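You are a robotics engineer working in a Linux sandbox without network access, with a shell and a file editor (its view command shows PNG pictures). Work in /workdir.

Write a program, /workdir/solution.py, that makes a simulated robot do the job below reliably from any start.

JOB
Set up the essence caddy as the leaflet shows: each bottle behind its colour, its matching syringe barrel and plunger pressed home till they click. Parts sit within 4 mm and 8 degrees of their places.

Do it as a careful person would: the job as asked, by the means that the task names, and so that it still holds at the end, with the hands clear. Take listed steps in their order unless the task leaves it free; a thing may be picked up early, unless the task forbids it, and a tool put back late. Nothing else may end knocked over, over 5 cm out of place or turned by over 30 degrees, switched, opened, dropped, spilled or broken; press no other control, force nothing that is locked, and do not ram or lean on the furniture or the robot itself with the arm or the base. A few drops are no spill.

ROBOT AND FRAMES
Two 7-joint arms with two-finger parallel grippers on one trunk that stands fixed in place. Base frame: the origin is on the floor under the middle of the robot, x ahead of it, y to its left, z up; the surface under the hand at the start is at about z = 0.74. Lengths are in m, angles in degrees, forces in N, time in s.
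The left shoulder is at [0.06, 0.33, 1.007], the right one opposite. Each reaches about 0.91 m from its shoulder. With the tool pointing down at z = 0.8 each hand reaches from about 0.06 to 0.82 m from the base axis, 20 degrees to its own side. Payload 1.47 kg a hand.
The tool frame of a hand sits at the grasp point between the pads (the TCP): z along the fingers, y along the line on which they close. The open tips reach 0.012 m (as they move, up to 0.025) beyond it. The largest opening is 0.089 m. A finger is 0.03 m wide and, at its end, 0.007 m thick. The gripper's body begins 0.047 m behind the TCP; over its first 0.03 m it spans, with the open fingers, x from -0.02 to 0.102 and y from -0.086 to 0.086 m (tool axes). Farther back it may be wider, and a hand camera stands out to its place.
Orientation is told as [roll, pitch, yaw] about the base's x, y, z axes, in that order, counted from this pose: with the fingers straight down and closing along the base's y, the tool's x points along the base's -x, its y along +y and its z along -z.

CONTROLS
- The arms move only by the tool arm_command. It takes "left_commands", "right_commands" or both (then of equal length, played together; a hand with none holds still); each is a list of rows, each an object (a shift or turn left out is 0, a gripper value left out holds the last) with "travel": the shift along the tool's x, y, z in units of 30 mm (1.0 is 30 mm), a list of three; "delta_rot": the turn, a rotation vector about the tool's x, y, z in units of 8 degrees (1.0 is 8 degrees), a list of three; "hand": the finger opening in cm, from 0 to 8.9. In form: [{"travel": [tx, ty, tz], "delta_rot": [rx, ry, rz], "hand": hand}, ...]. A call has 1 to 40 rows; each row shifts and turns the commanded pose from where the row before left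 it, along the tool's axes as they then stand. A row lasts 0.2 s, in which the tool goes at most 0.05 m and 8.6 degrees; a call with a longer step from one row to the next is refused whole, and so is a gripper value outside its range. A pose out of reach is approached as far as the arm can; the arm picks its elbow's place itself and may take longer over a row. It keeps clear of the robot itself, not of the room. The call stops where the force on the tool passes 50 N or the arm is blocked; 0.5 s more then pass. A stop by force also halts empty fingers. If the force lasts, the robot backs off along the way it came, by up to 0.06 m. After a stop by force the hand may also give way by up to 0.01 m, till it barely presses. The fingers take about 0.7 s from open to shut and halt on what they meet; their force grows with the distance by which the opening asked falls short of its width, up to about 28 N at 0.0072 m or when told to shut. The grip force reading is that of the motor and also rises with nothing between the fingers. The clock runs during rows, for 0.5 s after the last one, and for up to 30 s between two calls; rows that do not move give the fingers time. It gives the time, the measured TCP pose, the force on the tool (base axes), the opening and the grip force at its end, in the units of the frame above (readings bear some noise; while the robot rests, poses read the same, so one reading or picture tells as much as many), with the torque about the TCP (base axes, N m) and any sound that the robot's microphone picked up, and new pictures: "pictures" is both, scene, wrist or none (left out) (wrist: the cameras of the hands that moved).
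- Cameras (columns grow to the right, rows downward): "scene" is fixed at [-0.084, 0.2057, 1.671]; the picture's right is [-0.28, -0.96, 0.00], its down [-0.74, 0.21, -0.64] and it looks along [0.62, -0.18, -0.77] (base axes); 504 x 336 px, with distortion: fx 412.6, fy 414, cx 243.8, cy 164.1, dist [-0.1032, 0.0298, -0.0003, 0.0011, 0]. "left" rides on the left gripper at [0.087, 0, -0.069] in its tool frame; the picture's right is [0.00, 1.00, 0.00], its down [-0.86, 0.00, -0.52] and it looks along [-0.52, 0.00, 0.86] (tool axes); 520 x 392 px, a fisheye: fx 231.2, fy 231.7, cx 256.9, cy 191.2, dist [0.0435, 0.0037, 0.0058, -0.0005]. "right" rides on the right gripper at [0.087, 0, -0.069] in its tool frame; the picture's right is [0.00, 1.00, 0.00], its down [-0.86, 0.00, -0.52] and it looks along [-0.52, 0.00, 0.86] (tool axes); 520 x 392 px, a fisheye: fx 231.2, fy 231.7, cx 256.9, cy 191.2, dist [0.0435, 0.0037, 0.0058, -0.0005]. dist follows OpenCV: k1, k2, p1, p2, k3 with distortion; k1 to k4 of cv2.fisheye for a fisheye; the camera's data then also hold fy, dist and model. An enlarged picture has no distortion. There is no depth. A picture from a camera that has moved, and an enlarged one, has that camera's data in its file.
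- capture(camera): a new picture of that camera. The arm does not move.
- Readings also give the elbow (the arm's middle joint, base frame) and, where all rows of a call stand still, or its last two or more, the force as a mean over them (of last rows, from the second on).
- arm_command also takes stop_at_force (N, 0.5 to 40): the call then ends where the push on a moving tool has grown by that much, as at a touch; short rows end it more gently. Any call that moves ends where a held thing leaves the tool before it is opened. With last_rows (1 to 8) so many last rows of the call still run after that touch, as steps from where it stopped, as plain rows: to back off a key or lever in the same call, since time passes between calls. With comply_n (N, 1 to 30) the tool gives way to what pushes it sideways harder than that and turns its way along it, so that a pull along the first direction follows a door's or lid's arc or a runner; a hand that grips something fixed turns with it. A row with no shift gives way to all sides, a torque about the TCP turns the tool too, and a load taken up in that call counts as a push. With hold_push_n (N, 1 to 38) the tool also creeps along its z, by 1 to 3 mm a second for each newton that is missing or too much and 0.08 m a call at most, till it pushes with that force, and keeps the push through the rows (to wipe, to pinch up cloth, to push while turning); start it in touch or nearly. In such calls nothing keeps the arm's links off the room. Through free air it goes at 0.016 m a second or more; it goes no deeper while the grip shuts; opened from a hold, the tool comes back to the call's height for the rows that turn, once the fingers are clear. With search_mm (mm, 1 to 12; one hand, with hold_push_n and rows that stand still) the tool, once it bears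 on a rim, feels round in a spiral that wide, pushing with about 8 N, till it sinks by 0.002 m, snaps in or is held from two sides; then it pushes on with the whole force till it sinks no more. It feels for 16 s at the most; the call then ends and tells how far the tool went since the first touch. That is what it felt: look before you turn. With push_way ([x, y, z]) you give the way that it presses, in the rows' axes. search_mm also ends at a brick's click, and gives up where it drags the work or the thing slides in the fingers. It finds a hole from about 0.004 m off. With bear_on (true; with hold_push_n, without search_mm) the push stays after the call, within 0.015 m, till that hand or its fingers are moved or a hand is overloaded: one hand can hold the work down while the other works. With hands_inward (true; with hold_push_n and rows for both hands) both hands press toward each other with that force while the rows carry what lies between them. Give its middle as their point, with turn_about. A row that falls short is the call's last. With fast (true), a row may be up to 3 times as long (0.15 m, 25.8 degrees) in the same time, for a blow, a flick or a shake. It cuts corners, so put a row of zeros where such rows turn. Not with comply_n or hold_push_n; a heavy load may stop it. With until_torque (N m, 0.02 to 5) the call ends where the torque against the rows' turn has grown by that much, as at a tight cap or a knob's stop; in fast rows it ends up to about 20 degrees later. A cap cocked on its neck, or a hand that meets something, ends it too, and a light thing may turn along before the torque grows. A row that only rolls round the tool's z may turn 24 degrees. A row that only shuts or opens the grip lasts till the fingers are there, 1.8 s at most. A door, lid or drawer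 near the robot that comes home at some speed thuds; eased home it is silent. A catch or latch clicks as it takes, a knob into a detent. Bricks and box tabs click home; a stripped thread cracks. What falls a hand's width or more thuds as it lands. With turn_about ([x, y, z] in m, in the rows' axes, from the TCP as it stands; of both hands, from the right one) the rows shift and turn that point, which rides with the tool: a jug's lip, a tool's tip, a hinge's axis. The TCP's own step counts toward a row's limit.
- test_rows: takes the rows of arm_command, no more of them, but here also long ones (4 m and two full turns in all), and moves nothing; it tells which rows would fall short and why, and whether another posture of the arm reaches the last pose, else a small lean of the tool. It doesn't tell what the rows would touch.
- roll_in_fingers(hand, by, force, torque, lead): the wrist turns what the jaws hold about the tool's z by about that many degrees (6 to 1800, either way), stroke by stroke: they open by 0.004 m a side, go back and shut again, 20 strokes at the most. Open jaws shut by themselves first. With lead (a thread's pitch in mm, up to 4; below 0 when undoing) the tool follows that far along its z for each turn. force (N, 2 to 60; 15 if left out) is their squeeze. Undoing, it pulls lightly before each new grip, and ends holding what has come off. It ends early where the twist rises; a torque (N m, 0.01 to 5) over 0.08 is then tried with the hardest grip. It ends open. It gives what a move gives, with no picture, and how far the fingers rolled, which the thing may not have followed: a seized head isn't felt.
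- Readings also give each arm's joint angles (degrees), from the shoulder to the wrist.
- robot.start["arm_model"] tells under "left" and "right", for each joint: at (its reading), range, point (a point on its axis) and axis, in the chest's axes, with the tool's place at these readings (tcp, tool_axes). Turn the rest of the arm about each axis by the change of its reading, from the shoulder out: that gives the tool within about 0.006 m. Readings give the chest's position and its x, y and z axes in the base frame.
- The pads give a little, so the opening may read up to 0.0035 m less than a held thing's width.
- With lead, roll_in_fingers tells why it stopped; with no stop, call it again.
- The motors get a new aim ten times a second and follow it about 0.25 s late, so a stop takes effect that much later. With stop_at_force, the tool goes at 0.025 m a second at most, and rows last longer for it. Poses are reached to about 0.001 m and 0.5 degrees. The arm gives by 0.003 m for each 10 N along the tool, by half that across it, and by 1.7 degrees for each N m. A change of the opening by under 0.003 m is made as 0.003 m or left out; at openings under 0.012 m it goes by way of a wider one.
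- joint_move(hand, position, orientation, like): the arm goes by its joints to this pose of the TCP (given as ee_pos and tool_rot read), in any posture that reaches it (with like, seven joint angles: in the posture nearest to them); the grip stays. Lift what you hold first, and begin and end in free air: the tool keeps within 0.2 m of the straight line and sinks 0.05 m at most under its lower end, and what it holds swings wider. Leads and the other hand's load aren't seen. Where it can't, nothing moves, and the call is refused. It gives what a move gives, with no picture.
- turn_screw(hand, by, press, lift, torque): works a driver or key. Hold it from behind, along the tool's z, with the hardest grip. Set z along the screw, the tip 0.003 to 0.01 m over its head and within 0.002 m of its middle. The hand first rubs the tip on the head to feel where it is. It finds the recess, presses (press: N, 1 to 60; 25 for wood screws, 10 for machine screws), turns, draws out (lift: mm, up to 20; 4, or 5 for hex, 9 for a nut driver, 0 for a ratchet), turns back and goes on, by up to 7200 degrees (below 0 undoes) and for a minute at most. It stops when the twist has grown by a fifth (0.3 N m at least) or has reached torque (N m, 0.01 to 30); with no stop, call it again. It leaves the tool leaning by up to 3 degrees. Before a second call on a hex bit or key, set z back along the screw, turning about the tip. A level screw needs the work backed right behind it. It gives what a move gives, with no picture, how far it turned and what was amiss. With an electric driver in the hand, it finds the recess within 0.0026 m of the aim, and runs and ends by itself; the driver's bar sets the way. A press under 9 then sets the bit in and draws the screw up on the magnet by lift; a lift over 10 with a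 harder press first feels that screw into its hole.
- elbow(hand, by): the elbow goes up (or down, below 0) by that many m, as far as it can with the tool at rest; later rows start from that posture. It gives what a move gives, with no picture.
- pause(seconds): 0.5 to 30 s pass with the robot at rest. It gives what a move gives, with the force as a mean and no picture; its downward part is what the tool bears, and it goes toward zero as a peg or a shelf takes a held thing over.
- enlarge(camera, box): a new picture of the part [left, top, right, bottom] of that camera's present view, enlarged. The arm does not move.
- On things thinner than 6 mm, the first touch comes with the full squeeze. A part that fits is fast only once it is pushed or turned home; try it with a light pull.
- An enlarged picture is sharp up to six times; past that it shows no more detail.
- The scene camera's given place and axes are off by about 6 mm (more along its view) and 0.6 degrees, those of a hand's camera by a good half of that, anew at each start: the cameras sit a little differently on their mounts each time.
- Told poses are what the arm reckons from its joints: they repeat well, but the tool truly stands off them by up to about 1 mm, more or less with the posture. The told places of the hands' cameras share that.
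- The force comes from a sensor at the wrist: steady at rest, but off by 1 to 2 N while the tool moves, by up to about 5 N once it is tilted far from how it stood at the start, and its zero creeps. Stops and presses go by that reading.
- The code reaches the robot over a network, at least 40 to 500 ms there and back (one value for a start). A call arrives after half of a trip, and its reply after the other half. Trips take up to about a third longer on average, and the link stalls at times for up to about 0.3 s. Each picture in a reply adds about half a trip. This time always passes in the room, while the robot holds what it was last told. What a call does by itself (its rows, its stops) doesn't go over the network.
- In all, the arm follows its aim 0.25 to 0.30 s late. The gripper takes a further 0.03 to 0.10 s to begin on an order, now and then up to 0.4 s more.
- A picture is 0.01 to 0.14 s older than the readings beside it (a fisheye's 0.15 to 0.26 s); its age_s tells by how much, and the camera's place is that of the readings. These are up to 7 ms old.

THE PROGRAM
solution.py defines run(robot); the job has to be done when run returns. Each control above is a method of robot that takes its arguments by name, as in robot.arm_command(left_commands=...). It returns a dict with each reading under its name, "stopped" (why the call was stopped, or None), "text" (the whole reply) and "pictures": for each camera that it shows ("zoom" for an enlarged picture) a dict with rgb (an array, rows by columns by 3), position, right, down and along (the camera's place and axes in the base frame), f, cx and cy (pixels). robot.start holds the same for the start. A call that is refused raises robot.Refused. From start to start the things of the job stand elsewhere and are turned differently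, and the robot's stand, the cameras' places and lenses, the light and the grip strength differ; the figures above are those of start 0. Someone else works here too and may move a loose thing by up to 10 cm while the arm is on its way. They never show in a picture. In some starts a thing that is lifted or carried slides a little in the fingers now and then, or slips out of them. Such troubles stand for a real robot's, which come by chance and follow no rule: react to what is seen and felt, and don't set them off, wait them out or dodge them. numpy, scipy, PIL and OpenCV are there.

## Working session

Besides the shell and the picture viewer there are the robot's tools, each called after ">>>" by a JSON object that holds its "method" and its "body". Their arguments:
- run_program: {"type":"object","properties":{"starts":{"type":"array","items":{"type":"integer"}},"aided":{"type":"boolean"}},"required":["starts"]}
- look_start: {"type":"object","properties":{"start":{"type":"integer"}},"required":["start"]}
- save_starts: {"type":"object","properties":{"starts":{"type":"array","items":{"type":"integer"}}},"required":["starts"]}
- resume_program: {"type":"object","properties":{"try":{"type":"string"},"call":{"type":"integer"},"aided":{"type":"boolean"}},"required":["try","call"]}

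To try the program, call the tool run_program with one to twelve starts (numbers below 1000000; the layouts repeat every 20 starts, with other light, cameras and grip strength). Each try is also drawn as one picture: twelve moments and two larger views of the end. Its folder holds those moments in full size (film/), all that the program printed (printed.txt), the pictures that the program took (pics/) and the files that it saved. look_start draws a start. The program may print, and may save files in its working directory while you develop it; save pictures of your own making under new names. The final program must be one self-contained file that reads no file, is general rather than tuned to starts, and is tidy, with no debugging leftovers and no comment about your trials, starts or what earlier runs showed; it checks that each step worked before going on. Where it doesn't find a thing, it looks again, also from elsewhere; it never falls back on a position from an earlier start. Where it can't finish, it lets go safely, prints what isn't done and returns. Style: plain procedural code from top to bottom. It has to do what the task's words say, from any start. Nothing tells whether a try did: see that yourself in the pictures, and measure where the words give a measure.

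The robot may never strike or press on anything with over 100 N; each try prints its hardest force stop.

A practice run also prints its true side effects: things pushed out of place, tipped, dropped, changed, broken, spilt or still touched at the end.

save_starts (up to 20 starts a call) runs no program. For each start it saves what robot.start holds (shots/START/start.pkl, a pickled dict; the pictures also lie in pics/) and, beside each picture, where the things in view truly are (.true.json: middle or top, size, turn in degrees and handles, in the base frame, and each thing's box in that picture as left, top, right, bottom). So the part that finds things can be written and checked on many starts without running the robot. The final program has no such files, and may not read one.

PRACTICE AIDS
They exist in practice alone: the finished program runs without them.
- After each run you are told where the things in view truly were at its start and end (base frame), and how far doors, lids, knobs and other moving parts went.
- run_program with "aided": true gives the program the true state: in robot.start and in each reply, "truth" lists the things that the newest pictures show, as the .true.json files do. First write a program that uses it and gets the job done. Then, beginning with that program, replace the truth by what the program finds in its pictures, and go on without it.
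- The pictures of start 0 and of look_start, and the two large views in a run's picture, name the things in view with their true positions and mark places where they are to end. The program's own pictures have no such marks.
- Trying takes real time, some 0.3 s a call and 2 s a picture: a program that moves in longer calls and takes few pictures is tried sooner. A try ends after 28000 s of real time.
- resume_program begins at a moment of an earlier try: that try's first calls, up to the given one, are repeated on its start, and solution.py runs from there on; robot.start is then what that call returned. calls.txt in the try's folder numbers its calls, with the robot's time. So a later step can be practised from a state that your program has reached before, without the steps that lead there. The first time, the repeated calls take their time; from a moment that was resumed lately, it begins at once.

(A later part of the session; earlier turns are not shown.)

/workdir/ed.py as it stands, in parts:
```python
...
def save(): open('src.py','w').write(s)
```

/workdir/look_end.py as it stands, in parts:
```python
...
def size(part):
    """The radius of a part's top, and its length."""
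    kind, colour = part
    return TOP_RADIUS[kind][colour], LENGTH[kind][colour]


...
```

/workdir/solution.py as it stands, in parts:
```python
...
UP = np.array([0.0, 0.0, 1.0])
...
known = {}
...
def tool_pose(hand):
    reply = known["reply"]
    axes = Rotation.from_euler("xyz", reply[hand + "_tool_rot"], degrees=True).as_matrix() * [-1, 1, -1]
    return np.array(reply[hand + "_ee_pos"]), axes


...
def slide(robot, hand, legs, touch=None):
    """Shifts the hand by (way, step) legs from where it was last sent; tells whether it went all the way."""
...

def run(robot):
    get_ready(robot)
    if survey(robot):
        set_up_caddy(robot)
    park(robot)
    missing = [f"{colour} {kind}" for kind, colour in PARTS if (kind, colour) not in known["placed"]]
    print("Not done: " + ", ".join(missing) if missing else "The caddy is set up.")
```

>>> {"method": "run_program", "body": {"starts": [1012,1013,1014,1015,1016,1017,1018,1019,1020,1021]}}

```text
start 1012: the program ran to its end; ended at 700 s after 433 calls; force stops 0; side effects: none; picture: runs/037_start1012/film.png
truly, at the start (base frame, m): marble essence caddy middle [0.574, 0.045, 0.755], turned -98.0 degrees; red essence bottle middle [0.491, 0.219, 0.784], turned 82.0 degrees; blue essence bottle middle [0.594, 0.215, 0.784], turned -117.0 degrees; orange essence bottle middle [0.573, 0.335, 0.784], turned -169.0 degrees; red syringe barrel middle [0.505, -0.16, 0.782], turned -101.0 degrees; red syringe plunger middle [0.556, -0.17, 0.785], turned -101.0 degrees; blue syringe barrel middle [0.496, -0.205, 0.79], turned -101.0 degrees; blue syringe plunger middle [0.565, -0.125, 0.793], turned -101.0 degrees; orange syringe barrel middle [0.514, -0.115, 0.796], turned -101.0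 degrees; orange syringe plunger middle [0.547, -0.215, 0.799], turned -101.0 degrees; syringe block middle [0.53, -0.165, 0.76], turned -101.0 degrees; essence caddy leaflet middle [0.751, 0.015, 0.873], turned -89.0 degrees
truly, at the end (base frame, m): marble essence caddy middle [0.574, 0.045, 0.755], turned -98.0 degrees; red essence bottle middle [0.595, 0.115, 0.792], turned 32.0 degrees; blue essence bottle middle [0.586, 0.044, 0.792], turned -167.0 degrees; orange essence bottle middle [0.575, -0.027, 0.792], turned 130.0 degrees; red syringe barrel middle [0.595, 0.115, 0.862], turned -68.0 degrees; red syringe plunger middle [0.595, 0.115, 0.878], turned -88.0 degrees; blue syringe barrel middle [0.586, 0.044, 0.87], turned -52.0 degrees; blue syringe plunger middle [0.586, 0.044, 0.886], turned -103.0 degrees; orange syringe barrel middle [0.575, -0.027, 0.876], turned -42.0 degrees; orange syringe plunger middle [0.575, -0.027, 0.892], turned -101.0 degrees; scrap tray middle [0.495, 0.53, 0.752], turned -90.0 degrees; white spray pump middle [0.605, 0.58, 0.802], turned -90.0 degrees
truly, parts that move: light switch rocker turns from -7 (shut) to 7 (open) degrees: 7 at the start, 7 to 7 on the way, 7 at the end
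The caddy is set up.

start 1013: the program ran to its end; ended at 697 s after 420 calls; force stops 0; side effects: none; picture: runs/037_start1013/film.png
truly, at the start (base frame, m): marble essence caddy middle [0.651, 0.023, 0.755], turned -137.0 degrees; red essence bottle middle [0.744, 0.158, 0.784], turned -103.0 degrees; blue essence bottle middle [0.796, 0.103, 0.784], turned -132.0 degrees; orange essence bottle middle [0.892, 0.231, 0.784], turned -73.0 degrees; red syringe barrel middle [0.477, -0.127, 0.782], turned -161.0 degrees; red syringe plunger middle [0.495, -0.176, 0.785], turned -161.0 degrees; blue syringe barrel middle [0.434, -0.142, 0.79], turned -161.0 degrees; blue syringe plunger middle [0.538, -0.161, 0.793], turned -161.0 degrees; orange syringe barrel middle [0.521, -0.112, 0.796], turned -161.0 degrees; orange syringe plunger middle [0.451, -0.191, 0.799], turned -161.0 degrees; syringe block middle [0.486, -0.151, 0.76], turned -161.0 degrees; essence caddy leaflet middle [0.798, -0.128, 0.873], turned -132.0 degrees; light switch rocker middle [0.909, -0.202, 1.193], turned to 7.0 degrees (shut -7.0, open 7.0)
truly, at the end (base frame, m): marble essence caddy middle [0.651, 0.023, 0.755], turned -137.0 degrees; red essence bottle middle [0.712, 0.065, 0.792], turned -93.0 degrees; blue essence bottle middle [0.659, 0.014, 0.792], turned -132.0 degrees; orange essence bottle middle [0.607, -0.034, 0.792], turned -52.0 degrees; red syringe barrel middle [0.712, 0.065, 0.862], turned -80.0 degrees; red syringe plunger middle [0.712, 0.065, 0.878], turned -145.0 degrees; blue syringe barrel middle [0.659, 0.014, 0.87], turned -141.0 degrees; blue syringe plunger middle [0.659, 0.014, 0.886], turned -164.0 degrees; orange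 syringe barrel middle [0.607, -0.034, 0.876], turned 172.0 degrees; orange syringe plunger middle [0.607, -0.034, 0.892], turned -147.0 degrees
truly, parts that move: light switch rocker turns from -7 (shut) to 7 (open) degrees: 7 at the start, 7 to 7 on the way, 7 at the end
The caddy is set up.

start 1014: the program ran to its end; ended at 688 s after 404 calls; force stops 0; side effects: none; picture: runs/037_start1014/film.png
truly, at the start (base frame, m): marble essence caddy middle [0.396, 0.13, 0.755], turned -71.0 degrees; red essence bottle middle [0.301, 0.298, 0.784], turned -90.0 degrees; blue essence bottle middle [0.399, 0.313, 0.784], turned -116.0 degrees; orange essence bottle middle [0.492, 0.41, 0.784], turned -74.0 degrees; red syringe barrel middle [0.333, -0.106, 0.782], turned -80.0 degrees; red syringe plunger middle [0.385, -0.097, 0.785], turned -80.0 degrees; blue syringe barrel middle [0.341, -0.151, 0.79], turned -80.0 degrees; blue syringe plunger middle [0.377, -0.052, 0.793], turned -80.0 degrees; orange syringe barrel middle [0.326, -0.061, 0.796], turned -80.0 degrees; orange syringe plunger middle [0.392, -0.143, 0.799], turned -80.0 degrees; essence caddy leaflet middle [0.6, 0.121, 0.873], turned -89.0 degrees; syringe block middle [0.359, -0.102, 0.76], turned -80.0 degrees; light switch rocker middle [0.735, 0.15, 1.193], turned to 7.0 degrees (shut -7.0, open 7.0); white spray pump middle [0.455, 0.63, 0.802], turned -90.0 degrees
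truly, at the end (base frame, m): marble essence caddy middle [0.396, 0.129, 0.755], turned -71.0 degrees; red essence bottle middle [0.383, 0.2, 0.792], turned 0.0 degrees; blue essence bottle middle [0.407, 0.133, 0.792], turned -115.0 degrees; orange essence bottle middle [0.43, 0.065, 0.792], turned 136.0 degrees; red syringe barrel middle [0.383, 0.2, 0.862], turned -31.0 degrees; red syringe plunger middle [0.383, 0.2, 0.878], turned -67.0 degrees; blue syringe barrel middle [0.407, 0.133, 0.87], turned -12.0 degrees; blue syringe plunger middle [0.407, 0.133, 0.886], turned -85.0 degrees; orange syringe barrel middle [0.43, 0.065, 0.876], turned -20.0 degrees; orange syringe plunger middle [0.43, 0.065, 0.892], turned -78.0 degrees; white spray pump middle [0.455, 0.63, 0.802], turned -90.0 degrees; scrap tray middle [0.345, 0.58, 0.752], turned -90.0 degrees; pump block middle [0.455, 0.63, 0.786], turned -90.0 degrees
truly, parts that move: light switch rocker turns from -7 (shut) to 7 (open) degrees: 7 at the start, 7 to 7 on the way, 7 at the end
The caddy is set up.

start 1015: the program ran to its end; ended at 688 s after 421 calls; force stops 0; side effects: none; picture: runs/037_start1015/film.png
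truly, at the start (base frame, m): marble essence caddy middle [0.353, 0.158, 0.755], turned -92.0 degrees; red essence bottle middle [0.278, 0.372, 0.784], turned -76.0 degrees; blue essence bottle middle [0.378, 0.37, 0.784], turned 19.0 degrees; orange essence bottle middle [0.425, 0.517, 0.784], turned 24.0 degrees; red syringe barrel middle [0.345, -0.07, 0.782], turned -73.0 degrees; red syringe plunger middle [0.395, -0.055, 0.785], turned -73.0 degrees; blue syringe barrel middle [0.359, -0.114, 0.79], turned -73.0 degrees; blue syringe plunger middle [0.381, -0.011, 0.793], turned -73.0 degrees; orange syringe barrel middle [0.332, -0.026, 0.796], turned -73.0 degrees; orange syringe plunger middle [0.408, -0.099, 0.799], turned -73.0 degrees; syringe block middle [0.37, -0.062, 0.76], turned -73.0 degrees; essence caddy leaflet middle [0.557, 0.175, 0.873], turned -93.0 degrees
truly, at the end (base frame, m): marble essence caddy middle [0.353, 0.158, 0.755], turned -92.0 degrees; red essence bottle middle [0.367, 0.228, 0.792], turned -26.0 degrees; blue essence bottle middle [0.363, 0.157, 0.792], turned -91.0 degrees; orange essence bottle middle [0.361, 0.086, 0.792], turned -37.0 degrees; red syringe barrel middle [0.367, 0.228, 0.862], turned -45.0 degrees; red syringe plunger middle [0.367, 0.228, 0.878], turned -12.0 degrees; blue syringe barrel middle [0.363, 0.157, 0.87], turned -22.0 degrees; blue syringe plunger middle [0.363, 0.157, 0.886], turned -17.0 degrees; orange syringe barrel middle [0.361, 0.086, 0.876], turned -3.0 degrees; orange syringe plunger middle [0.361, 0.086, 0.892], turned -81.0 degrees; white spray pump middle [0.405, 0.68, 0.802], turned -90.0 degrees; scrap tray middle [0.295, 0.63, 0.752], turned -90.0 degrees; pump block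 middle [0.405, 0.68, 0.786], turned -90.0 degrees
The caddy is set up.

start 1016: the program ran to its end; ended at 803 s after 406 calls; force stops 0; side effects: none; picture: runs/037_start1016/film.png
truly, at the start (base frame, m): marble essence caddy middle [0.33, 0.118, 0.755], turned -94.0 degrees; red essence bottle middle [0.296, 0.356, 0.784], turned -177.0 degrees; blue essence bottle middle [0.371, 0.35, 0.784], turned -163.0 degrees; orange essence bottle middle [0.347, 0.428, 0.784], turned 1.0 degrees; red syringe barrel middle [0.325, -0.123, 0.782], turned -85.0 degrees; red syringe plunger middle [0.377, -0.119, 0.785], turned -85.0 degrees; blue syringe barrel middle [0.329, -0.169, 0.79], turned -85.0 degrees; blue syringe plunger middle [0.373, -0.073, 0.793], turned -85.0 degrees; orange syringe barrel middle [0.322, -0.078, 0.796], turned -85.0 degrees; orange syringe plunger middle [0.381, -0.165, 0.799], turned -85.0 degrees; essence caddy leaflet middle [0.554, 0.095, 0.873], turned -89.0 degrees; syringe block middle [0.351, -0.121, 0.76], turned -85.0 degrees
truly, at the end (base frame, m): marble essence caddy middle [0.33, 0.118, 0.755], turned -94.0 degrees; red essence bottle middle [0.345, 0.189, 0.792], turned -147.0 degrees; blue essence bottle middle [0.342, 0.118, 0.792], turned -173.0 degrees; orange essence bottle middle [0.336, 0.046, 0.792], turned -129.0 degrees; red syringe barrel middle [0.345, 0.189, 0.862], turned -24.0 degrees; red syringe plunger middle [0.345, 0.189, 0.878], turned -19.0 degrees; blue syringe barrel middle [0.341, 0.118, 0.87], turned -13.0 degrees; blue syringe plunger middle [0.341, 0.118, 0.886], turned -88.0 degrees; orange syringe barrel middle [0.336, 0.046, 0.876], turned -173.0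 degrees; orange syringe plunger middle [0.336, 0.046, 0.892], turned -31.0 degrees; white spray pump middle [0.405, 0.63, 0.802], turned -90.0 degrees; scrap tray middle [0.295, 0.58, 0.752], turned -90.0 degrees; pump block middle [0.405, 0.63, 0.786], turned -90.0 degrees; perfume flacon middle [0.39, 0.77, 0.787], turned -90.0 degrees
The caddy is set up.

start 1017: the program ran to its end; ended at 682 s after 448 calls; force stops 0; side effects: none; picture: runs/037_start1017/film.png
truly, at the start (base frame, m): marble essence caddy middle [0.411, 0.061, 0.755], turned -92.0 degrees; red essence bottle middle [0.31, 0.242, 0.784], turned 44.0 degrees; blue essence bottle middle [0.447, 0.224, 0.784], turned -80.0 degrees; orange essence bottle middle [0.472, 0.377, 0.784], turned 51.0 degrees; red syringe barrel middle [0.308, -0.14, 0.782], turned -91.0 degrees; red syringe plunger middle [0.36, -0.14, 0.785], turned -91.0 degrees; blue syringe barrel middle [0.307, -0.186, 0.79], turned -91.0 degrees; blue syringe plunger middle [0.36, -0.094, 0.793], turned -91.0 degrees; orange syringe barrel middle [0.308, -0.094, 0.796], turned -91.0 degrees; orange syringe plunger middle [0.359, -0.186, 0.799], turned -91.0 degrees; syringe block middle [0.334, -0.14, 0.76], turned -91.0 degrees; essence caddy leaflet middle [0.604, 0.091, 0.873], turned -90.0 degrees
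truly, at the end (base frame, m): marble essence caddy middle [0.411, 0.061, 0.755], turned -92.0 degrees; red essence bottle middle [0.426, 0.132, 0.792], turned 15.0 degrees; blue essence bottle middle [0.423, 0.06, 0.792], turned -81.0 degrees; orange essence bottle middle [0.42, -0.012, 0.792], turned -13.0 degrees; red syringe barrel middle [0.426, 0.132, 0.862], turned -20.0 degrees; red syringe plunger middle [0.426, 0.132, 0.878], turned -52.0 degrees; blue syringe barrel middle [0.423, 0.06, 0.87], turned 0.0 degrees; blue syringe plunger middle [0.423, 0.06, 0.886], turned -144.0 degrees; orange syringe barrel middle [0.42, -0.012, 0.876], turned -178.0 degrees; orange syringe plunger middle [0.42, -0.012, 0.892], turned -122.0 degrees; white spray pump middle [0.455, 0.58, 0.802], turned -90.0 degrees; scrap tray middle [0.345, 0.53, 0.752], turned -90.0 degrees; pump block middle [0.455, 0.58, 0.786], turned -90.0 degrees; perfume flacon middle [0.44, 0.72, 0.787], turned -90.0 degrees
The caddy is set up.

start 1018: the program ran to its end; ended at 761 s after 410 calls; force stops 0; side effects: none; picture: runs/037_start1018/film.png
truly, at the start (base frame, m): marble essence caddy middle [0.652, 0.052, 0.755], turned -85.0 degrees; red essence bottle middle [0.629, 0.245, 0.784], turned -125.0 degrees; blue essence bottle middle [0.702, 0.253, 0.784], turned -87.0 degrees; orange essence bottle middle [0.696, 0.336, 0.784], turned 0.0 degrees; red syringe barrel middle [0.628, -0.181, 0.782], turned -91.0 degrees; red syringe plunger middle [0.68, -0.182, 0.785], turned -91.0 degrees; blue syringe barrel middle [0.627, -0.227, 0.79], turned -91.0 degrees; blue syringe plunger middle [0.681, -0.136, 0.793], turned -91.0 degrees; orange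 syringe barrel middle [0.629, -0.135, 0.796], turned -91.0 degrees; orange syringe plunger middle [0.679, -0.228, 0.799], turned -91.0 degrees; essence caddy leaflet middle [0.846, 0.065, 0.873], turned -88.0 degrees; scrap tray middle [0.595, 0.53, 0.752], turned -90.0 degrees
truly, at the end (base frame, m): marble essence caddy middle [0.653, 0.052, 0.755], turned -85.0 degrees; red essence bottle middle [0.657, 0.124, 0.792], turned -135.0 degrees; blue essence bottle middle [0.664, 0.053, 0.792], turned -87.0 degrees; orange essence bottle middle [0.67, -0.019, 0.792], turned 0.0 degrees; red syringe barrel middle [0.657, 0.124, 0.862], turned -54.0 degrees; red syringe plunger middle [0.657, 0.124, 0.878], turned -58.0 degrees; blue syringe barrel middle [0.664, 0.053, 0.87], turned -31.0 degrees; blue syringe plunger middle [0.664, 0.053, 0.886], turned -97.0 degrees; orange syringe barrel middle [0.67, -0.019, 0.876], turned -32.0 degrees; orange syringe plunger middle [0.67, -0.019, 0.892], turned -99.0 degrees
truly, parts that move: light switch rocker turns from -7 (shut) to 7 (open) degrees: 7 at the start, 7 to 7 on the way, 7 at the end
The caddy is set up.

start 1019: the program ran to its end; ended at 635 s after 406 calls; force stops 0; side effects: none; picture: runs/037_start1019/film.png
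truly, at the start (base frame, m): marble essence caddy middle [0.382, 0.0, 0.755], turned -86.0 degrees; red essence bottle middle [0.359, 0.2, 0.784], turned -34.0 degrees; blue essence bottle middle [0.451, 0.168, 0.784], turned -77.0 degrees; orange essence bottle middle [0.441, 0.256, 0.784], turned -168.0 degrees; red syringe barrel middle [0.407, -0.214, 0.782], turned -92.0 degrees; red syringe plunger middle [0.459, -0.216, 0.785], turned -92.0 degrees; blue syringe barrel middle [0.406, -0.26, 0.79], turned -92.0 degrees; blue syringe plunger middle [0.461, -0.17, 0.793], turned -92.0 degrees; orange syringe barrel middle [0.409, -0.168, 0.796], turned -92.0 degrees; orange syringe plunger middle [0.458, -0.262, 0.799], turned -92.0 degrees; syringe block middle [0.433, -0.215, 0.76], turned -92.0 degrees; essence caddy leaflet middle [0.611, 0.01, 0.873], turned -90.0 degrees; light switch rocker middle [0.735, 0.05, 1.193], turned to 7.0 degrees (shut -7.0, open 7.0)
truly, at the end (base frame, m): marble essence caddy middle [0.382, 0.0, 0.755], turned -86.0 degrees; red essence bottle middle [0.389, 0.073, 0.792], turned -95.0 degrees; blue essence bottle middle [0.394, 0.002, 0.792], turned -78.0 degrees; orange essence bottle middle [0.398, -0.072, 0.792], turned 173.0 degrees; red syringe barrel middle [0.389, 0.072, 0.862], turned -58.0 degrees; red syringe plunger middle [0.389, 0.072, 0.878], turned -53.0 degrees; blue syringe barrel middle [0.394, 0.002, 0.87], turned -31.0 degrees; blue syringe plunger middle [0.394, 0.002, 0.886], turned -94.0 degrees; orange syringe barrel middle [0.398, -0.072, 0.876], turned -41.0 degrees; orange syringe plunger middle [0.398, -0.072, 0.892], turned -72.0 degrees; white spray pump middle [0.455, 0.53, 0.802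], turned -90.0 degrees; scrap tray middle [0.345, 0.48, 0.752], turned -90.0 degrees; pump block middle [0.455, 0.53, 0.786], turned -90.0 degrees; perfume flacon middle [0.44, 0.67, 0.787], turned -90.0 degrees
truly, parts that move: light switch rocker turns from -7 (shut) to 7 (open) degrees: 7 at the start, 7 to 7 on the way, 7 at the end
The caddy is set up.

start 1020: the program ran to its end; ended at 756 s after 468 calls; force stops 0; side effects: none; picture: runs/037_start1020/film.png
truly, at the start (base frame, m): marble essence caddy middle [0.602, 0.009, 0.755], turned -146.0 degrees; red essence bottle middle [0.675, 0.174, 0.784], turned -143.0 degrees; blue essence bottle middle [0.729, 0.125, 0.784], turned -128.0 degrees; orange essence bottle middle [0.843, 0.151, 0.784], turned 112.0 degrees; red syringe barrel middle [0.392, -0.147, 0.782], turned -103.0 degrees; red syringe plunger middle [0.443, -0.159, 0.785], turned -103.0 degrees; blue syringe barrel middle [0.382, -0.192, 0.79], turned -103.0 degrees; blue syringe plunger middle [0.454, -0.115, 0.793], turned -103.0 degrees; orange syringe barrel middle [0.403, -0.103, 0.796], turned -103.0 degrees; orange syringe plunger middle [0.432, -0.204, 0.799], turned -103.0 degrees; syringe block middle [0.418, -0.153, 0.76], turned -103.0 degrees; essence caddy leaflet middle [0.703, -0.158, 0.873], turned -136.0 degrees; light switch rocker middle [0.838, -0.202, 1.193], turned to 7.0 degrees (shut -7.0, open 7.0)
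truly, at the end (base frame, m): marble essence caddy middle [0.602, 0.009, 0.755], turned -146.0 degrees; red essence bottle middle [0.669, 0.04, 0.792], turned -133.0 degrees; blue essence bottle middle [0.61, 0.0, 0.792], turned -93.0 degrees; orange essence bottle middle [0.55, -0.041, 0.792], turned 82.0 degrees; red syringe barrel middle [0.669, 0.04, 0.862], turned -82.0 degrees; red syringe plunger middle [0.669, 0.04, 0.878], turned -93.0 degrees; blue syringe barrel middle [0.61, 0.0, 0.87], turned -64.0 degrees; blue syringe plunger middle [0.61, 0.0, 0.886], turned -127.0 degrees; orange syringe barrel middle [0.55, -0.041, 0.876], turned 168.0 degrees; orange syringe plunger middle [0.55, -0.041, 0.892], turned -91.0 degrees
truly, parts that move: light switch rocker turns from -7 (shut) to 7 (open) degrees: 7 at the start, 7 to 7 on the way, 7 at the end
The caddy is set up.

start 1021: the program ran to its end; ended at 644 s after 400 calls; force stops 0; side effects: none; picture: runs/037_start1021/film.png
truly, at the start (base frame, m): marble essence caddy middle [0.437, 0.013, 0.755], turned -88.0 degrees; red essence bottle middle [0.305, 0.227, 0.784], turned -82.0 degrees; blue essence bottle middle [0.441, 0.185, 0.784], turned -57.0 degrees; orange essence bottle middle [0.322, 0.311, 0.784], turned 136.0 degrees; red syringe barrel middle [0.355, -0.186, 0.782], turned -119.0 degrees; red syringe plunger middle [0.401, -0.211, 0.785], turned -119.0 degrees; blue syringe barrel middle [0.333, -0.226, 0.79], turned -119.0 degrees; blue syringe plunger middle [0.423, -0.171, 0.793], turned -119.0 degrees; orange syringe barrel middle [0.378, -0.145, 0.796], turned -119.0 degrees; orange syringe plunger middle [0.378, -0.251, 0.799],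 turned -119.0 degrees; syringe block middle [0.378, -0.198, 0.76], turned -119.0 degrees; essence caddy leaflet middle [0.607, -0.019, 0.873], turned -91.0 degrees; light switch rocker middle [0.735, 0.05, 1.193], turned to 7.0 degrees (shut -7.0, open 7.0)
truly, at the end (base frame, m): marble essence caddy middle [0.437, 0.014, 0.755], turned -88.0 degrees; red essence bottle middle [0.446, 0.085, 0.792], turned -62.0 degrees; blue essence bottle middle [0.449, 0.014, 0.792], turned -68.0 degrees; orange essence bottle middle [0.449, -0.057, 0.792], turned 17.0 degrees; red syringe barrel middle [0.447, 0.085, 0.862], turned -64.0 degrees; red syringe plunger middle [0.447, 0.085, 0.878], turned -56.0 degrees; blue syringe barrel middle [0.449, 0.014, 0.87], turned -40.0 degrees; blue syringe plunger middle [0.449, 0.014, 0.886], turned -94.0 degrees; orange syringe barrel middle [0.449, -0.057, 0.876], turned 161.0 degrees; orange syringe plunger middle [0.449, -0.057, 0.892], turned -149.0 degrees; white spray pump middle [0.455, 0.53, 0.802], turned -90.0 degrees; scrap tray middle [0.345, 0.48, 0.752], turned -90.0 degrees; pump block middle [0.455, 0.53, 0.786], turned -90.0 degrees; perfume flacon middle [0.44, 0.67, 0.787], turned -90.0 degrees; syringe block middle [0.378, -0.198, 0.76], turned -119.0 degrees
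truly, parts that move: light switch rocker turns from -7 (shut) to 7 (open) degrees: 7 at the start, 7 to 7 on the way, 7 at the end
The caddy is set up.
```

```bash
cd /workdir; for d in runs/033_start* runs/037_start*; do echo $d calls=$(wc -l < $d/calls.txt) parks=$(( $(grep -c joint_move $d/calls.txt) / 2 )) captures=$(grep -c capture $d/calls.txt) zooms=$(grep -c enlarge $d/calls.txt); done; head -3 runs/037_start1020/calls.txt
```

```text
runs/033_start1001 calls=440 parks=14 captures=10 zooms=71
runs/033_start1002 calls=429 parks=13 captures=7 zooms=66
runs/033_start1003 calls=410 parks=13 captures=7 zooms=64
runs/033_start1004 calls=451 parks=14 captures=10 zooms=69
runs/033_start1005 calls=400 parks=13 captures=7 zooms=65
runs/033_start1006 calls=441 parks=14 captures=10 zooms=70
runs/033_start1007 calls=453 parks=14 captures=10 zooms=72
runs/033_start1008 calls=535 parks=15 captures=13 zooms=84
runs/033_start1009 calls=446 parks=15 captures=13 zooms=75
runs/033_start1010 calls=426 parks=13 captures=7 zooms=64
runs/033_start1011 calls=431 parks=14 captures=10 zooms=69
runs/037_start1012 calls=433 parks=13 captures=7 zooms=65
runs/037_start1013 calls=420 parks=13 captures=7 zooms=65
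runs/037_start1014 calls=404 parks=13 captures=7 zooms=62
runs/037_start1015 calls=421 parks=13 captures=7 zooms=66
runs/037_start1016 calls=406 parks=13 captures=7 zooms=66
runs/037_start1017 calls=448 parks=14 captures=10 zooms=68
runs/037_start1018 calls=410 parks=13 captures=7 zooms=68
runs/037_start1019 calls=406 parks=13 captures=7 zooms=65
runs/037_start1020 calls=468 parks=15 captures=13 zooms=74
runs/037_start1021 calls=400 parks=13 captures=7 zooms=65
1 5.5 s arm_command
2 6.6 s arm_command
3 7.8 s joint_move
```

View /workdir/runs/037_start1020/film.png

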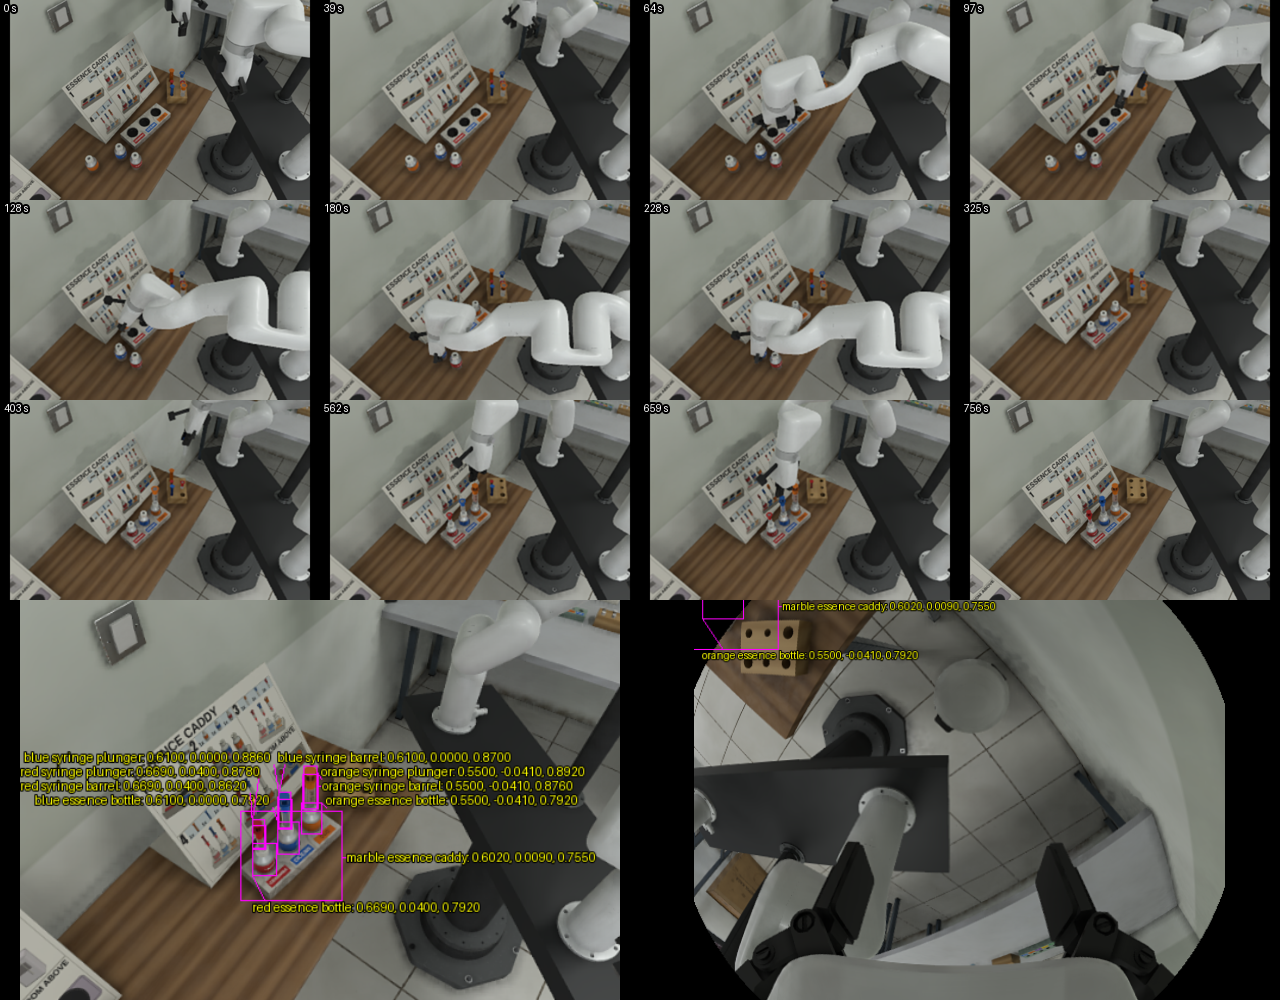

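```bash
cd /workdir; cat > retries.py <<'E'
import glob,os,sys
from PIL import Image,ImageDraw
rows=[]
for d in sorted(glob.glob('runs/033_start*')+glob.glob('runs/037_start*')):
    calls=[l.split() for l in open(d+'/calls.txt')]
    names=[c[-1] for c in calls]
    zooms=sorted(glob.glob(d+'/pics/*_zoom.png'),key=lambda f:int(os.path.basename(f).split('_')[0]))
    zi=[i for i,n in enumerate(names) if n=='enlarge']
    jm=[i for i,n in enumerate(names) if n=='joint_move'][1::2]
    segs=list(zip(jm,jm[1:]))
    for k,(a,b) in enumerate(segs):
        if k>=2 and 'capture' in names[a:b]:
            pa,pb=segs[k-1]
            z=[(calls[i][0],zooms[zi.index(i)]) for i in range(pa,pb) if i in zi] if len(zi)==len(zooms) else None
            print(d,'install no',k-2,'failed segment calls',pa+1,pb+1,'t',calls[pa][1],calls[pb][1],''.join({'arm_command':'a','enlarge':'Z','capture':'C','joint_move':'j'}[n] for n in names[pa+1:pb+1]),len(zi),len(zooms))
            nz=[(calls[i][0],zooms[zi.index(i)]) for i in range(a,b) if i in zi]
            rows.append((d,z,nz))
S=200
for part in range(0,len(rows),6):
    W=Image.new('RGB',(S*7,S*len(rows[part:part+6])))
    for r,(d,z,nz) in enumerate(rows[part:part+6]):
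        for c,(n,f) in enumerate(z[-7:]):
            im=Image.open(f).convert('RGB').resize((S,S))
            ImageDraw.Draw(im).text((3,3),d[-4:]+' #'+n,fill=(255,255,0))
            W.paste(im,(c*S,r*S))
    W.save(f'/tmp/retry{part//6}.png')
E
python3 retries.py
```

```text
runs/033_start1001 install no 3 failed segment calls 112 128 t 200.1 226.0 aZaZaaaaaZaaajaj 71 71
runs/033_start1004 install no 3 failed segment calls 114 128 t 165.2 183.8 aZaZaaaZaaajaj 69 69
runs/033_start1006 install no 2 failed segment calls 69 83 t 109.6 130.3 aZaZaaaZaaajaj 70 70
runs/033_start1007 install no 2 failed segment calls 68 88 t 113.7 152.9 aZaZaaaZaaaZaaaaajaj 72 72
runs/033_start1008 install no 2 failed segment calls 69 88 t 89.0 123.2 aZaZaaaaZaaaaaaajaj 84 84
runs/033_start1008 install no 7 failed segment calls 256 315 t 386.0 471.2 aZaaaZaaaaaZaaaaaaaaaaaaaaaaaaaaaaaaaaaaaaaaaaaaaaaaaajaaaj 84 84
runs/033_start1009 install no 3 failed segment calls 101 110 t 153.4 167.1 aZaZaajaj 75 75
runs/033_start1009 install no 4 failed segment calls 110 141 t 167.1 214.5 aZaZaaCaCaCaZaZaZaaaZaaaaaaajaj 75 75
runs/033_start1011 install no 2 failed segment calls 69 85 t 96.2 118.8 aZaZaaaaaZaaajaj 69 69
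runs/037_start1017 install no 4 failed segment calls 167 181 t 238.5 258.1 aZaZaaaZaaajaj 68 68
runs/037_start1020 install no 3 failed segment calls 103 123 t 160.9 196.6 aZaZaaaaZaaaaaaaajaj 74 74
runs/037_start1020 install no 10 failed segment calls 350 368 t 568.5 597.5 aZaaaaaZaaaaaajaaj 74 74
```

View /tmp/retry0.png

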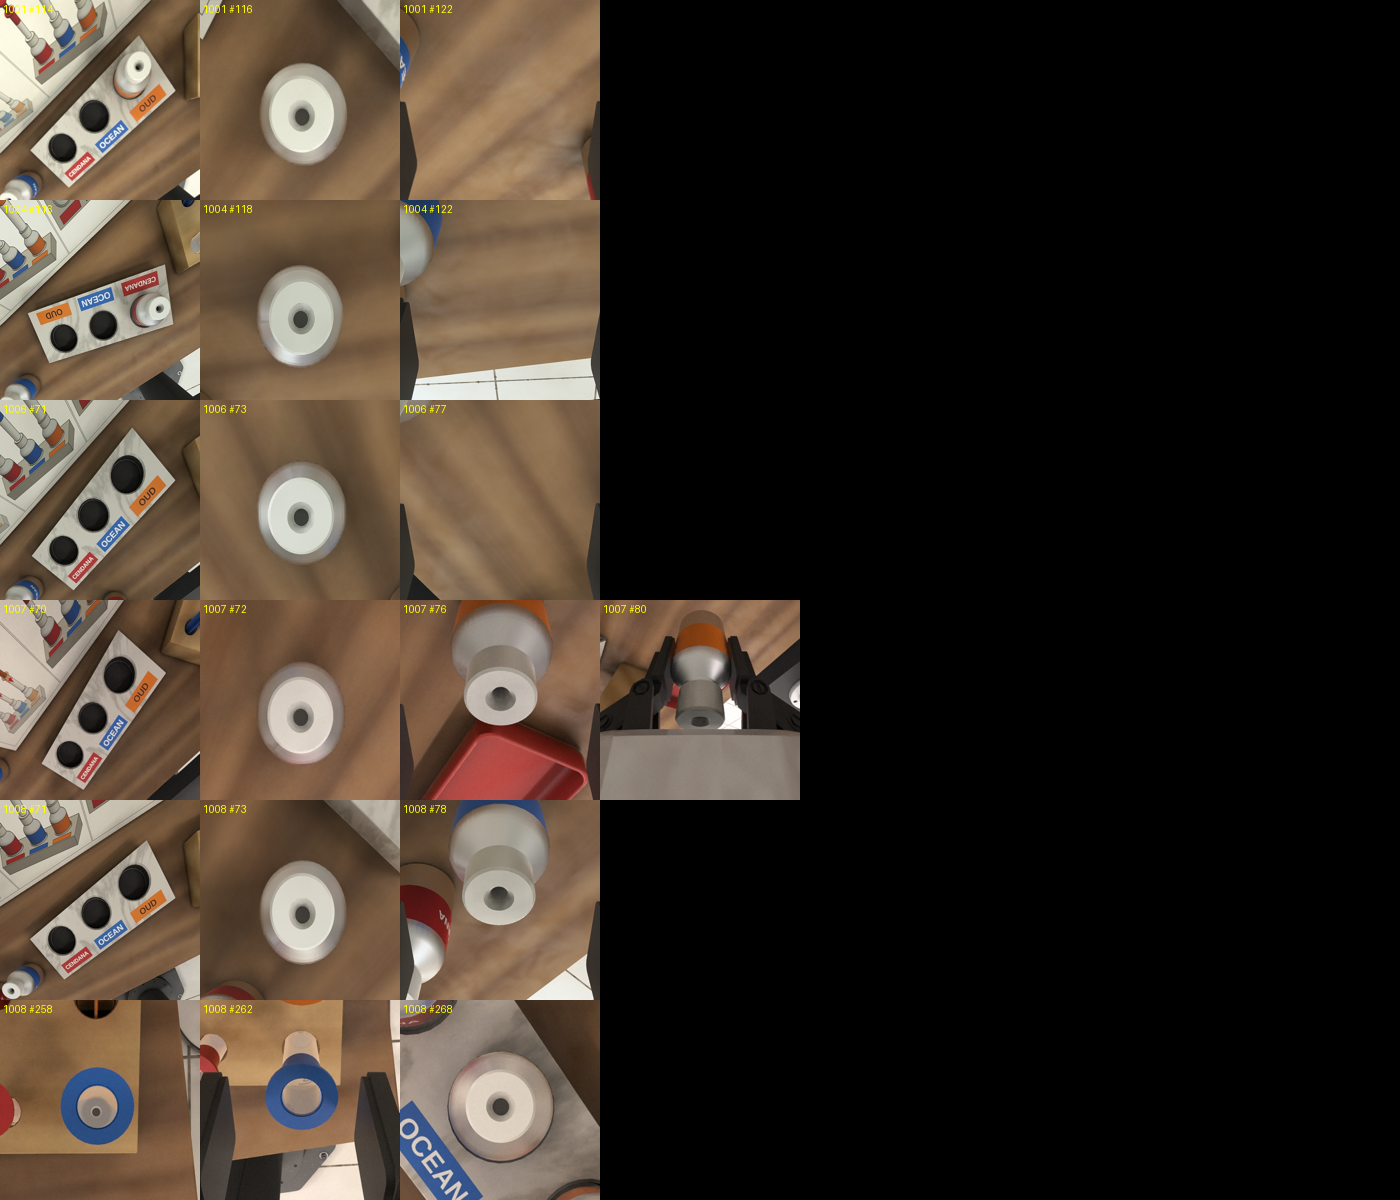

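View /tmp/retry1.png

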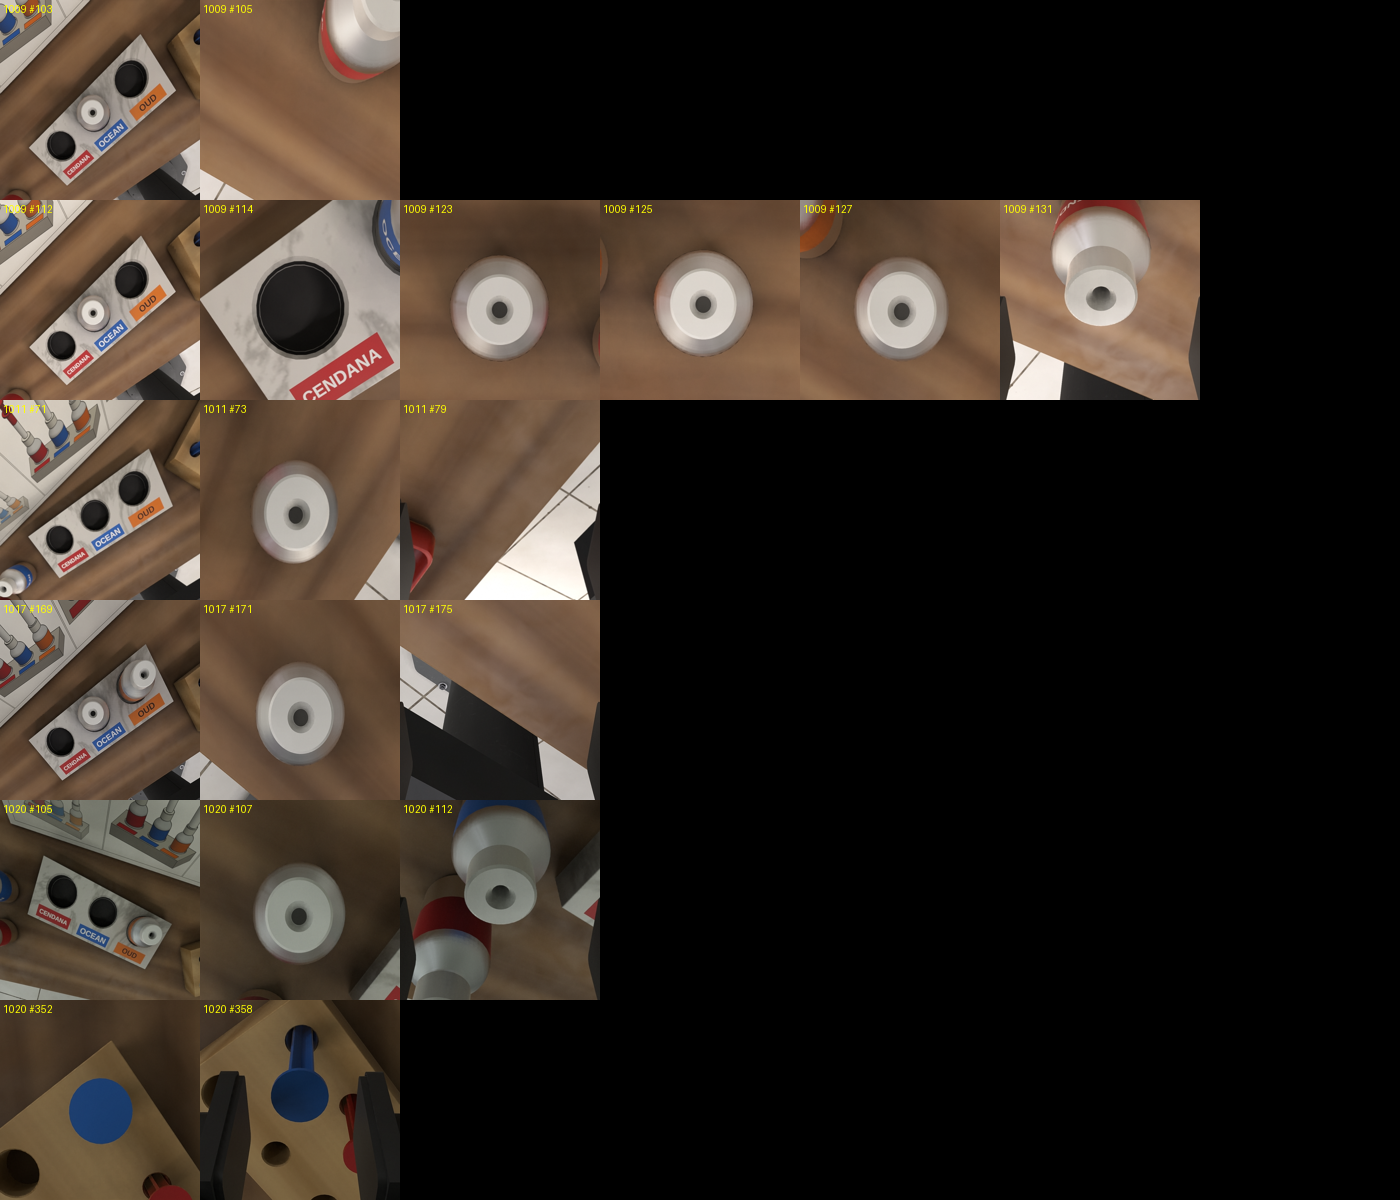

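```bash
cd /workdir; sed -n 256,350p runs/033_start1008/calls.txt | awk '{printf "%s:%s:%s  ", $1,$2,substr($4,1,3)} END{print ""}'; python3 - <<'E'
import glob,os
from PIL import Image,ImageDraw
d='runs/033_start1008'
calls=[l.split() for l in open(d+'/calls.txt')]
pics=sorted([f for f in glob.glob(d+'/pics/*.png') if not os.path.basename(f).startswith('000')],key=lambda f:int(os.path.basename(f).split('_')[0]))
pc=[c for c in calls if c[-1] in('enlarge','capture')]
print(len(pics),len(pc))
sel=[(c,f) for c,f in zip(pc,pics) if 262<=int(c[0])<=365]
S=320
W=Image.new('RGB',(S*5,S*((len(sel)+4)//5)))
for i,(c,f) in enumerate(sel):
    im=Image.open(f).convert('RGB'); im.thumbnail((S,S)) if im.size[0]!=im.size[1] else None
    if im.size[0]==im.size[1]: im=im.resize((S,S))
    ImageDraw.Draw(im).text((3,3),'#'+c[0]+' '+os.path.basename(f),fill=(255,255,0))
    W.paste(im,(i%5*S,i//5*S))
W.save('/tmp/r1008.png')
E
```

```text
256:386.0:joi  257:389.4:arm  258:389.4:enl  259:390.9:arm  260:392.1:arm  261:394.1:arm  262:394.1:enl  263:397.4:arm  264:399.1:arm  265:401.1:arm  266:402.7:arm  267:405.3:arm  268:405.4:enl  269:406.7:arm  270:408.1:arm  271:411.4:arm  272:412.6:arm  273:413.8:arm  274:415.0:arm  275:416.2:arm  276:417.4:arm  277:418.6:arm  278:419.8:arm  279:421.0:arm  280:422.2:arm  281:423.4:arm  282:424.6:arm  283:425.8:arm  284:427.0:arm  285:428.2:arm  286:429.9:arm  287:431.1:arm  288:433.3:arm  289:434.7:arm  290:435.9:arm  291:439.5:arm  292:440.5:arm  293:441.9:arm  294:443.1:arm  295:444.4:arm  296:445.6:arm  297:446.8:arm  298:447.9:arm  299:449.1:arm  300:450.4:arm  301:451.6:arm  302:452.8:arm  303:454.0:arm  304:455.2:arm  305:456.2:arm  306:457.6:arm  307:458.8:arm  308:460.0:arm  309:461.8:arm  310:462.8:arm  311:463.6:joi  312:464.8:arm  313:468.8:arm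  314:470.2:arm  315:471.2:joi  316:475.0:arm  317:475.0:enl  318:476.5:arm  319:476.6:enl  320:477.6:arm  321:479.1:arm  322:479.1:cap  323:480.8:arm  324:480.9:cap  325:482.6:arm  326:482.6:cap  327:484.2:arm  328:484.3:enl  329:485.7:arm  330:485.8:enl  331:487.4:arm  332:487.4:enl  333:488.9:arm  334:488.9:enl  335:497.5:arm  336:497.6:enl  337:499.5:arm  338:499.6:enl  339:501.7:arm  340:501.7:enl  341:510.3:arm  342:510.4:enl  343:511.8:arm  344:513.0:arm  345:514.2:arm  346:515.4:arm  347:518.6:arm  348:520.4:arm  349:522.4:arm  350:523.6:arm  
97 97
```

View /tmp/r1008.png

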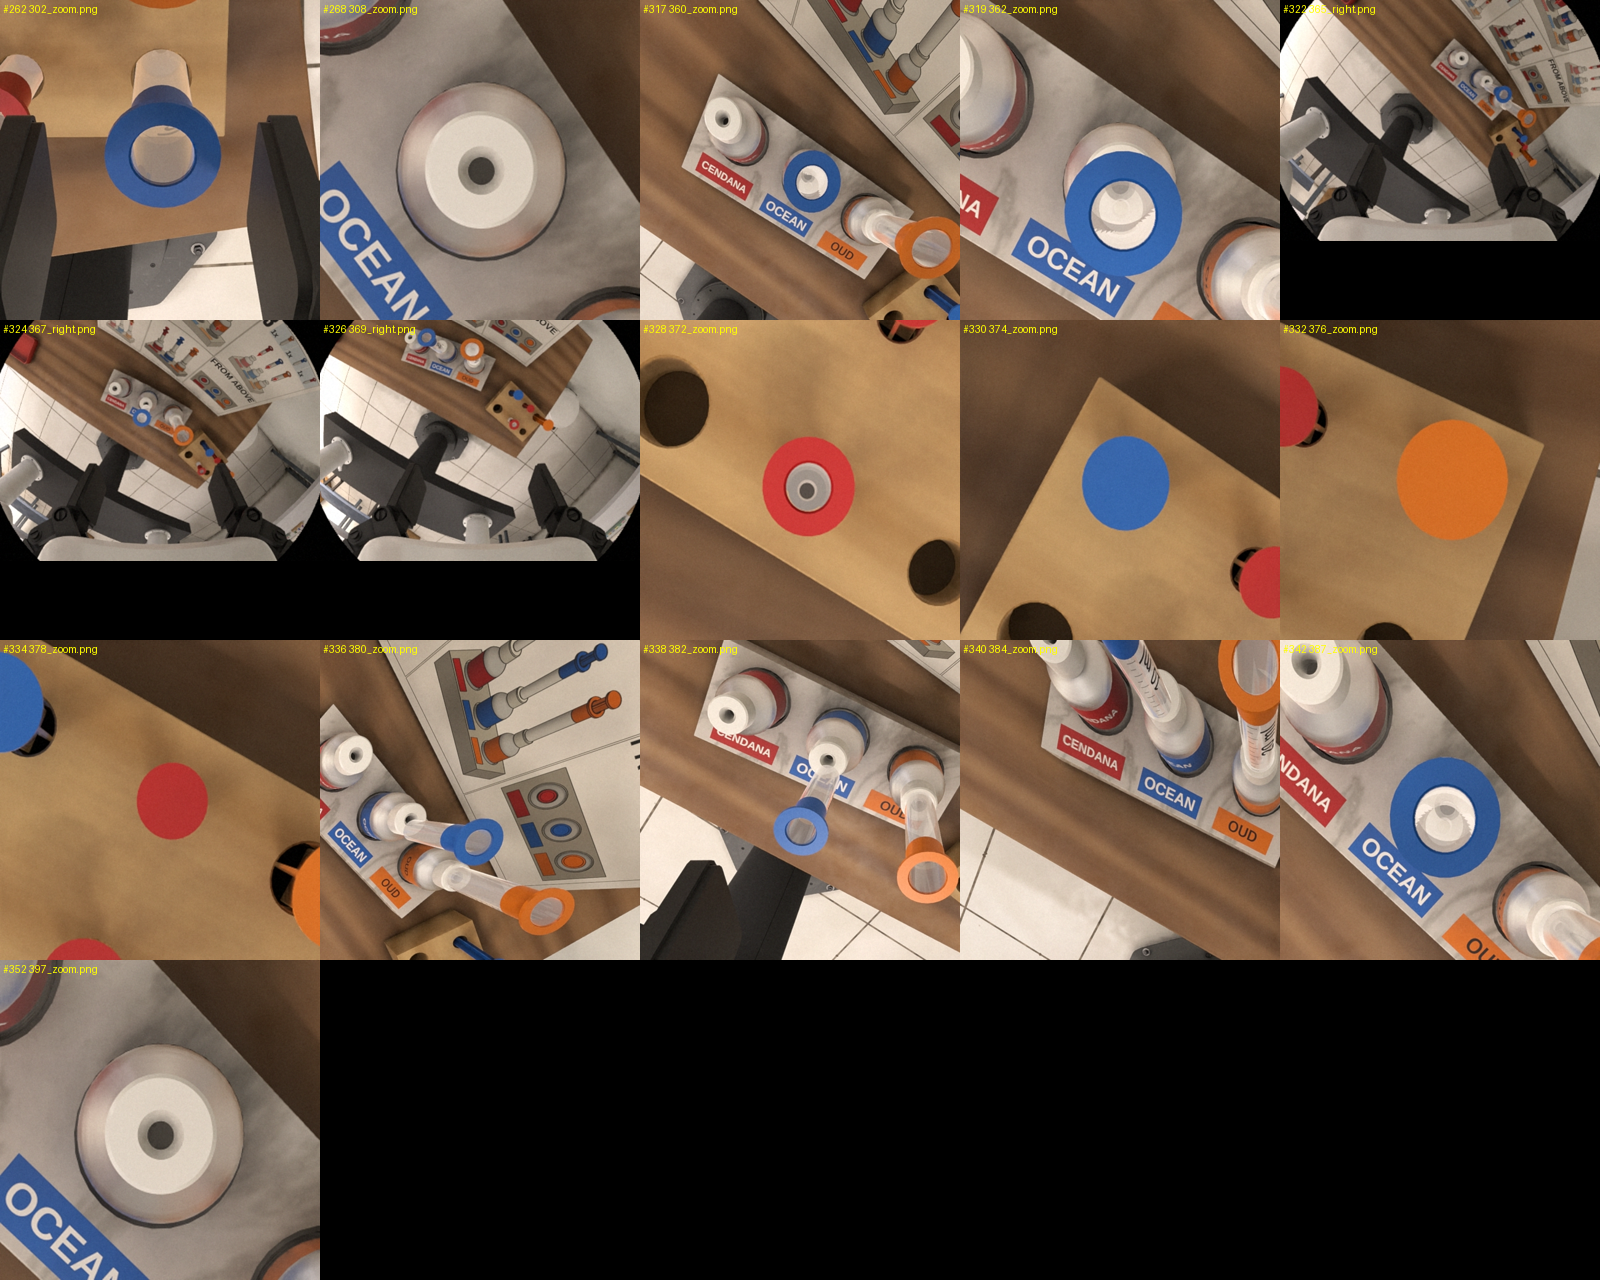

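```bash
cd /workdir; python3 - <<'E'
s=open('final_v4.py').read()
i=s.index('def run(robot):')
s=s[:i]+'''def show(robot, tag, pic=True):
    r = known["reply"]
    print(tag, r["right_ee_pos"], r["right_tool_rot"], r["right_contact_force"], r["right_grip_width"], r["right_grasp_force"], r.get("stopped"), r.get("heard"))
    if pic:
        reply = robot.capture(camera="right")
        for t in reply.get("truth", []):
            if "blue" in t["name"] and "plunger" not in t["name"]:
                print("   ", t)


def run(robot):
    start = robot.start
    known.update(reply=start, heading={"left": 0, "right": 0}, clicked=False, parts={})
    show(robot, "start")
    robot.enlarge(camera="right", box=[190, 150, 330, 290])
    slide(robot, "right", [(-0.026 * UP, 0.002), (-0.006 * UP, 0.001)], touch=3)
    show(robot, "touch")
    robot.enlarge(camera="right", box=[190, 150, 330, 290])
    p0 = tool_pose("right")[0]
    for k in range(12):
        slide(robot, "right", [(np.r_[(p0 - tool_pose("right")[0])[:2], -0.003], 0.002)])
        show(robot, k, k % 3 == 2)
        if known["clicked"] or known["reply"]["right_contact_force"][2] > 26:
            break
    robot.enlarge(camera="right", box=[190, 150, 330, 290])
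'''
open('solution.py','w').write(s)
E
```

```text
(no output)
```

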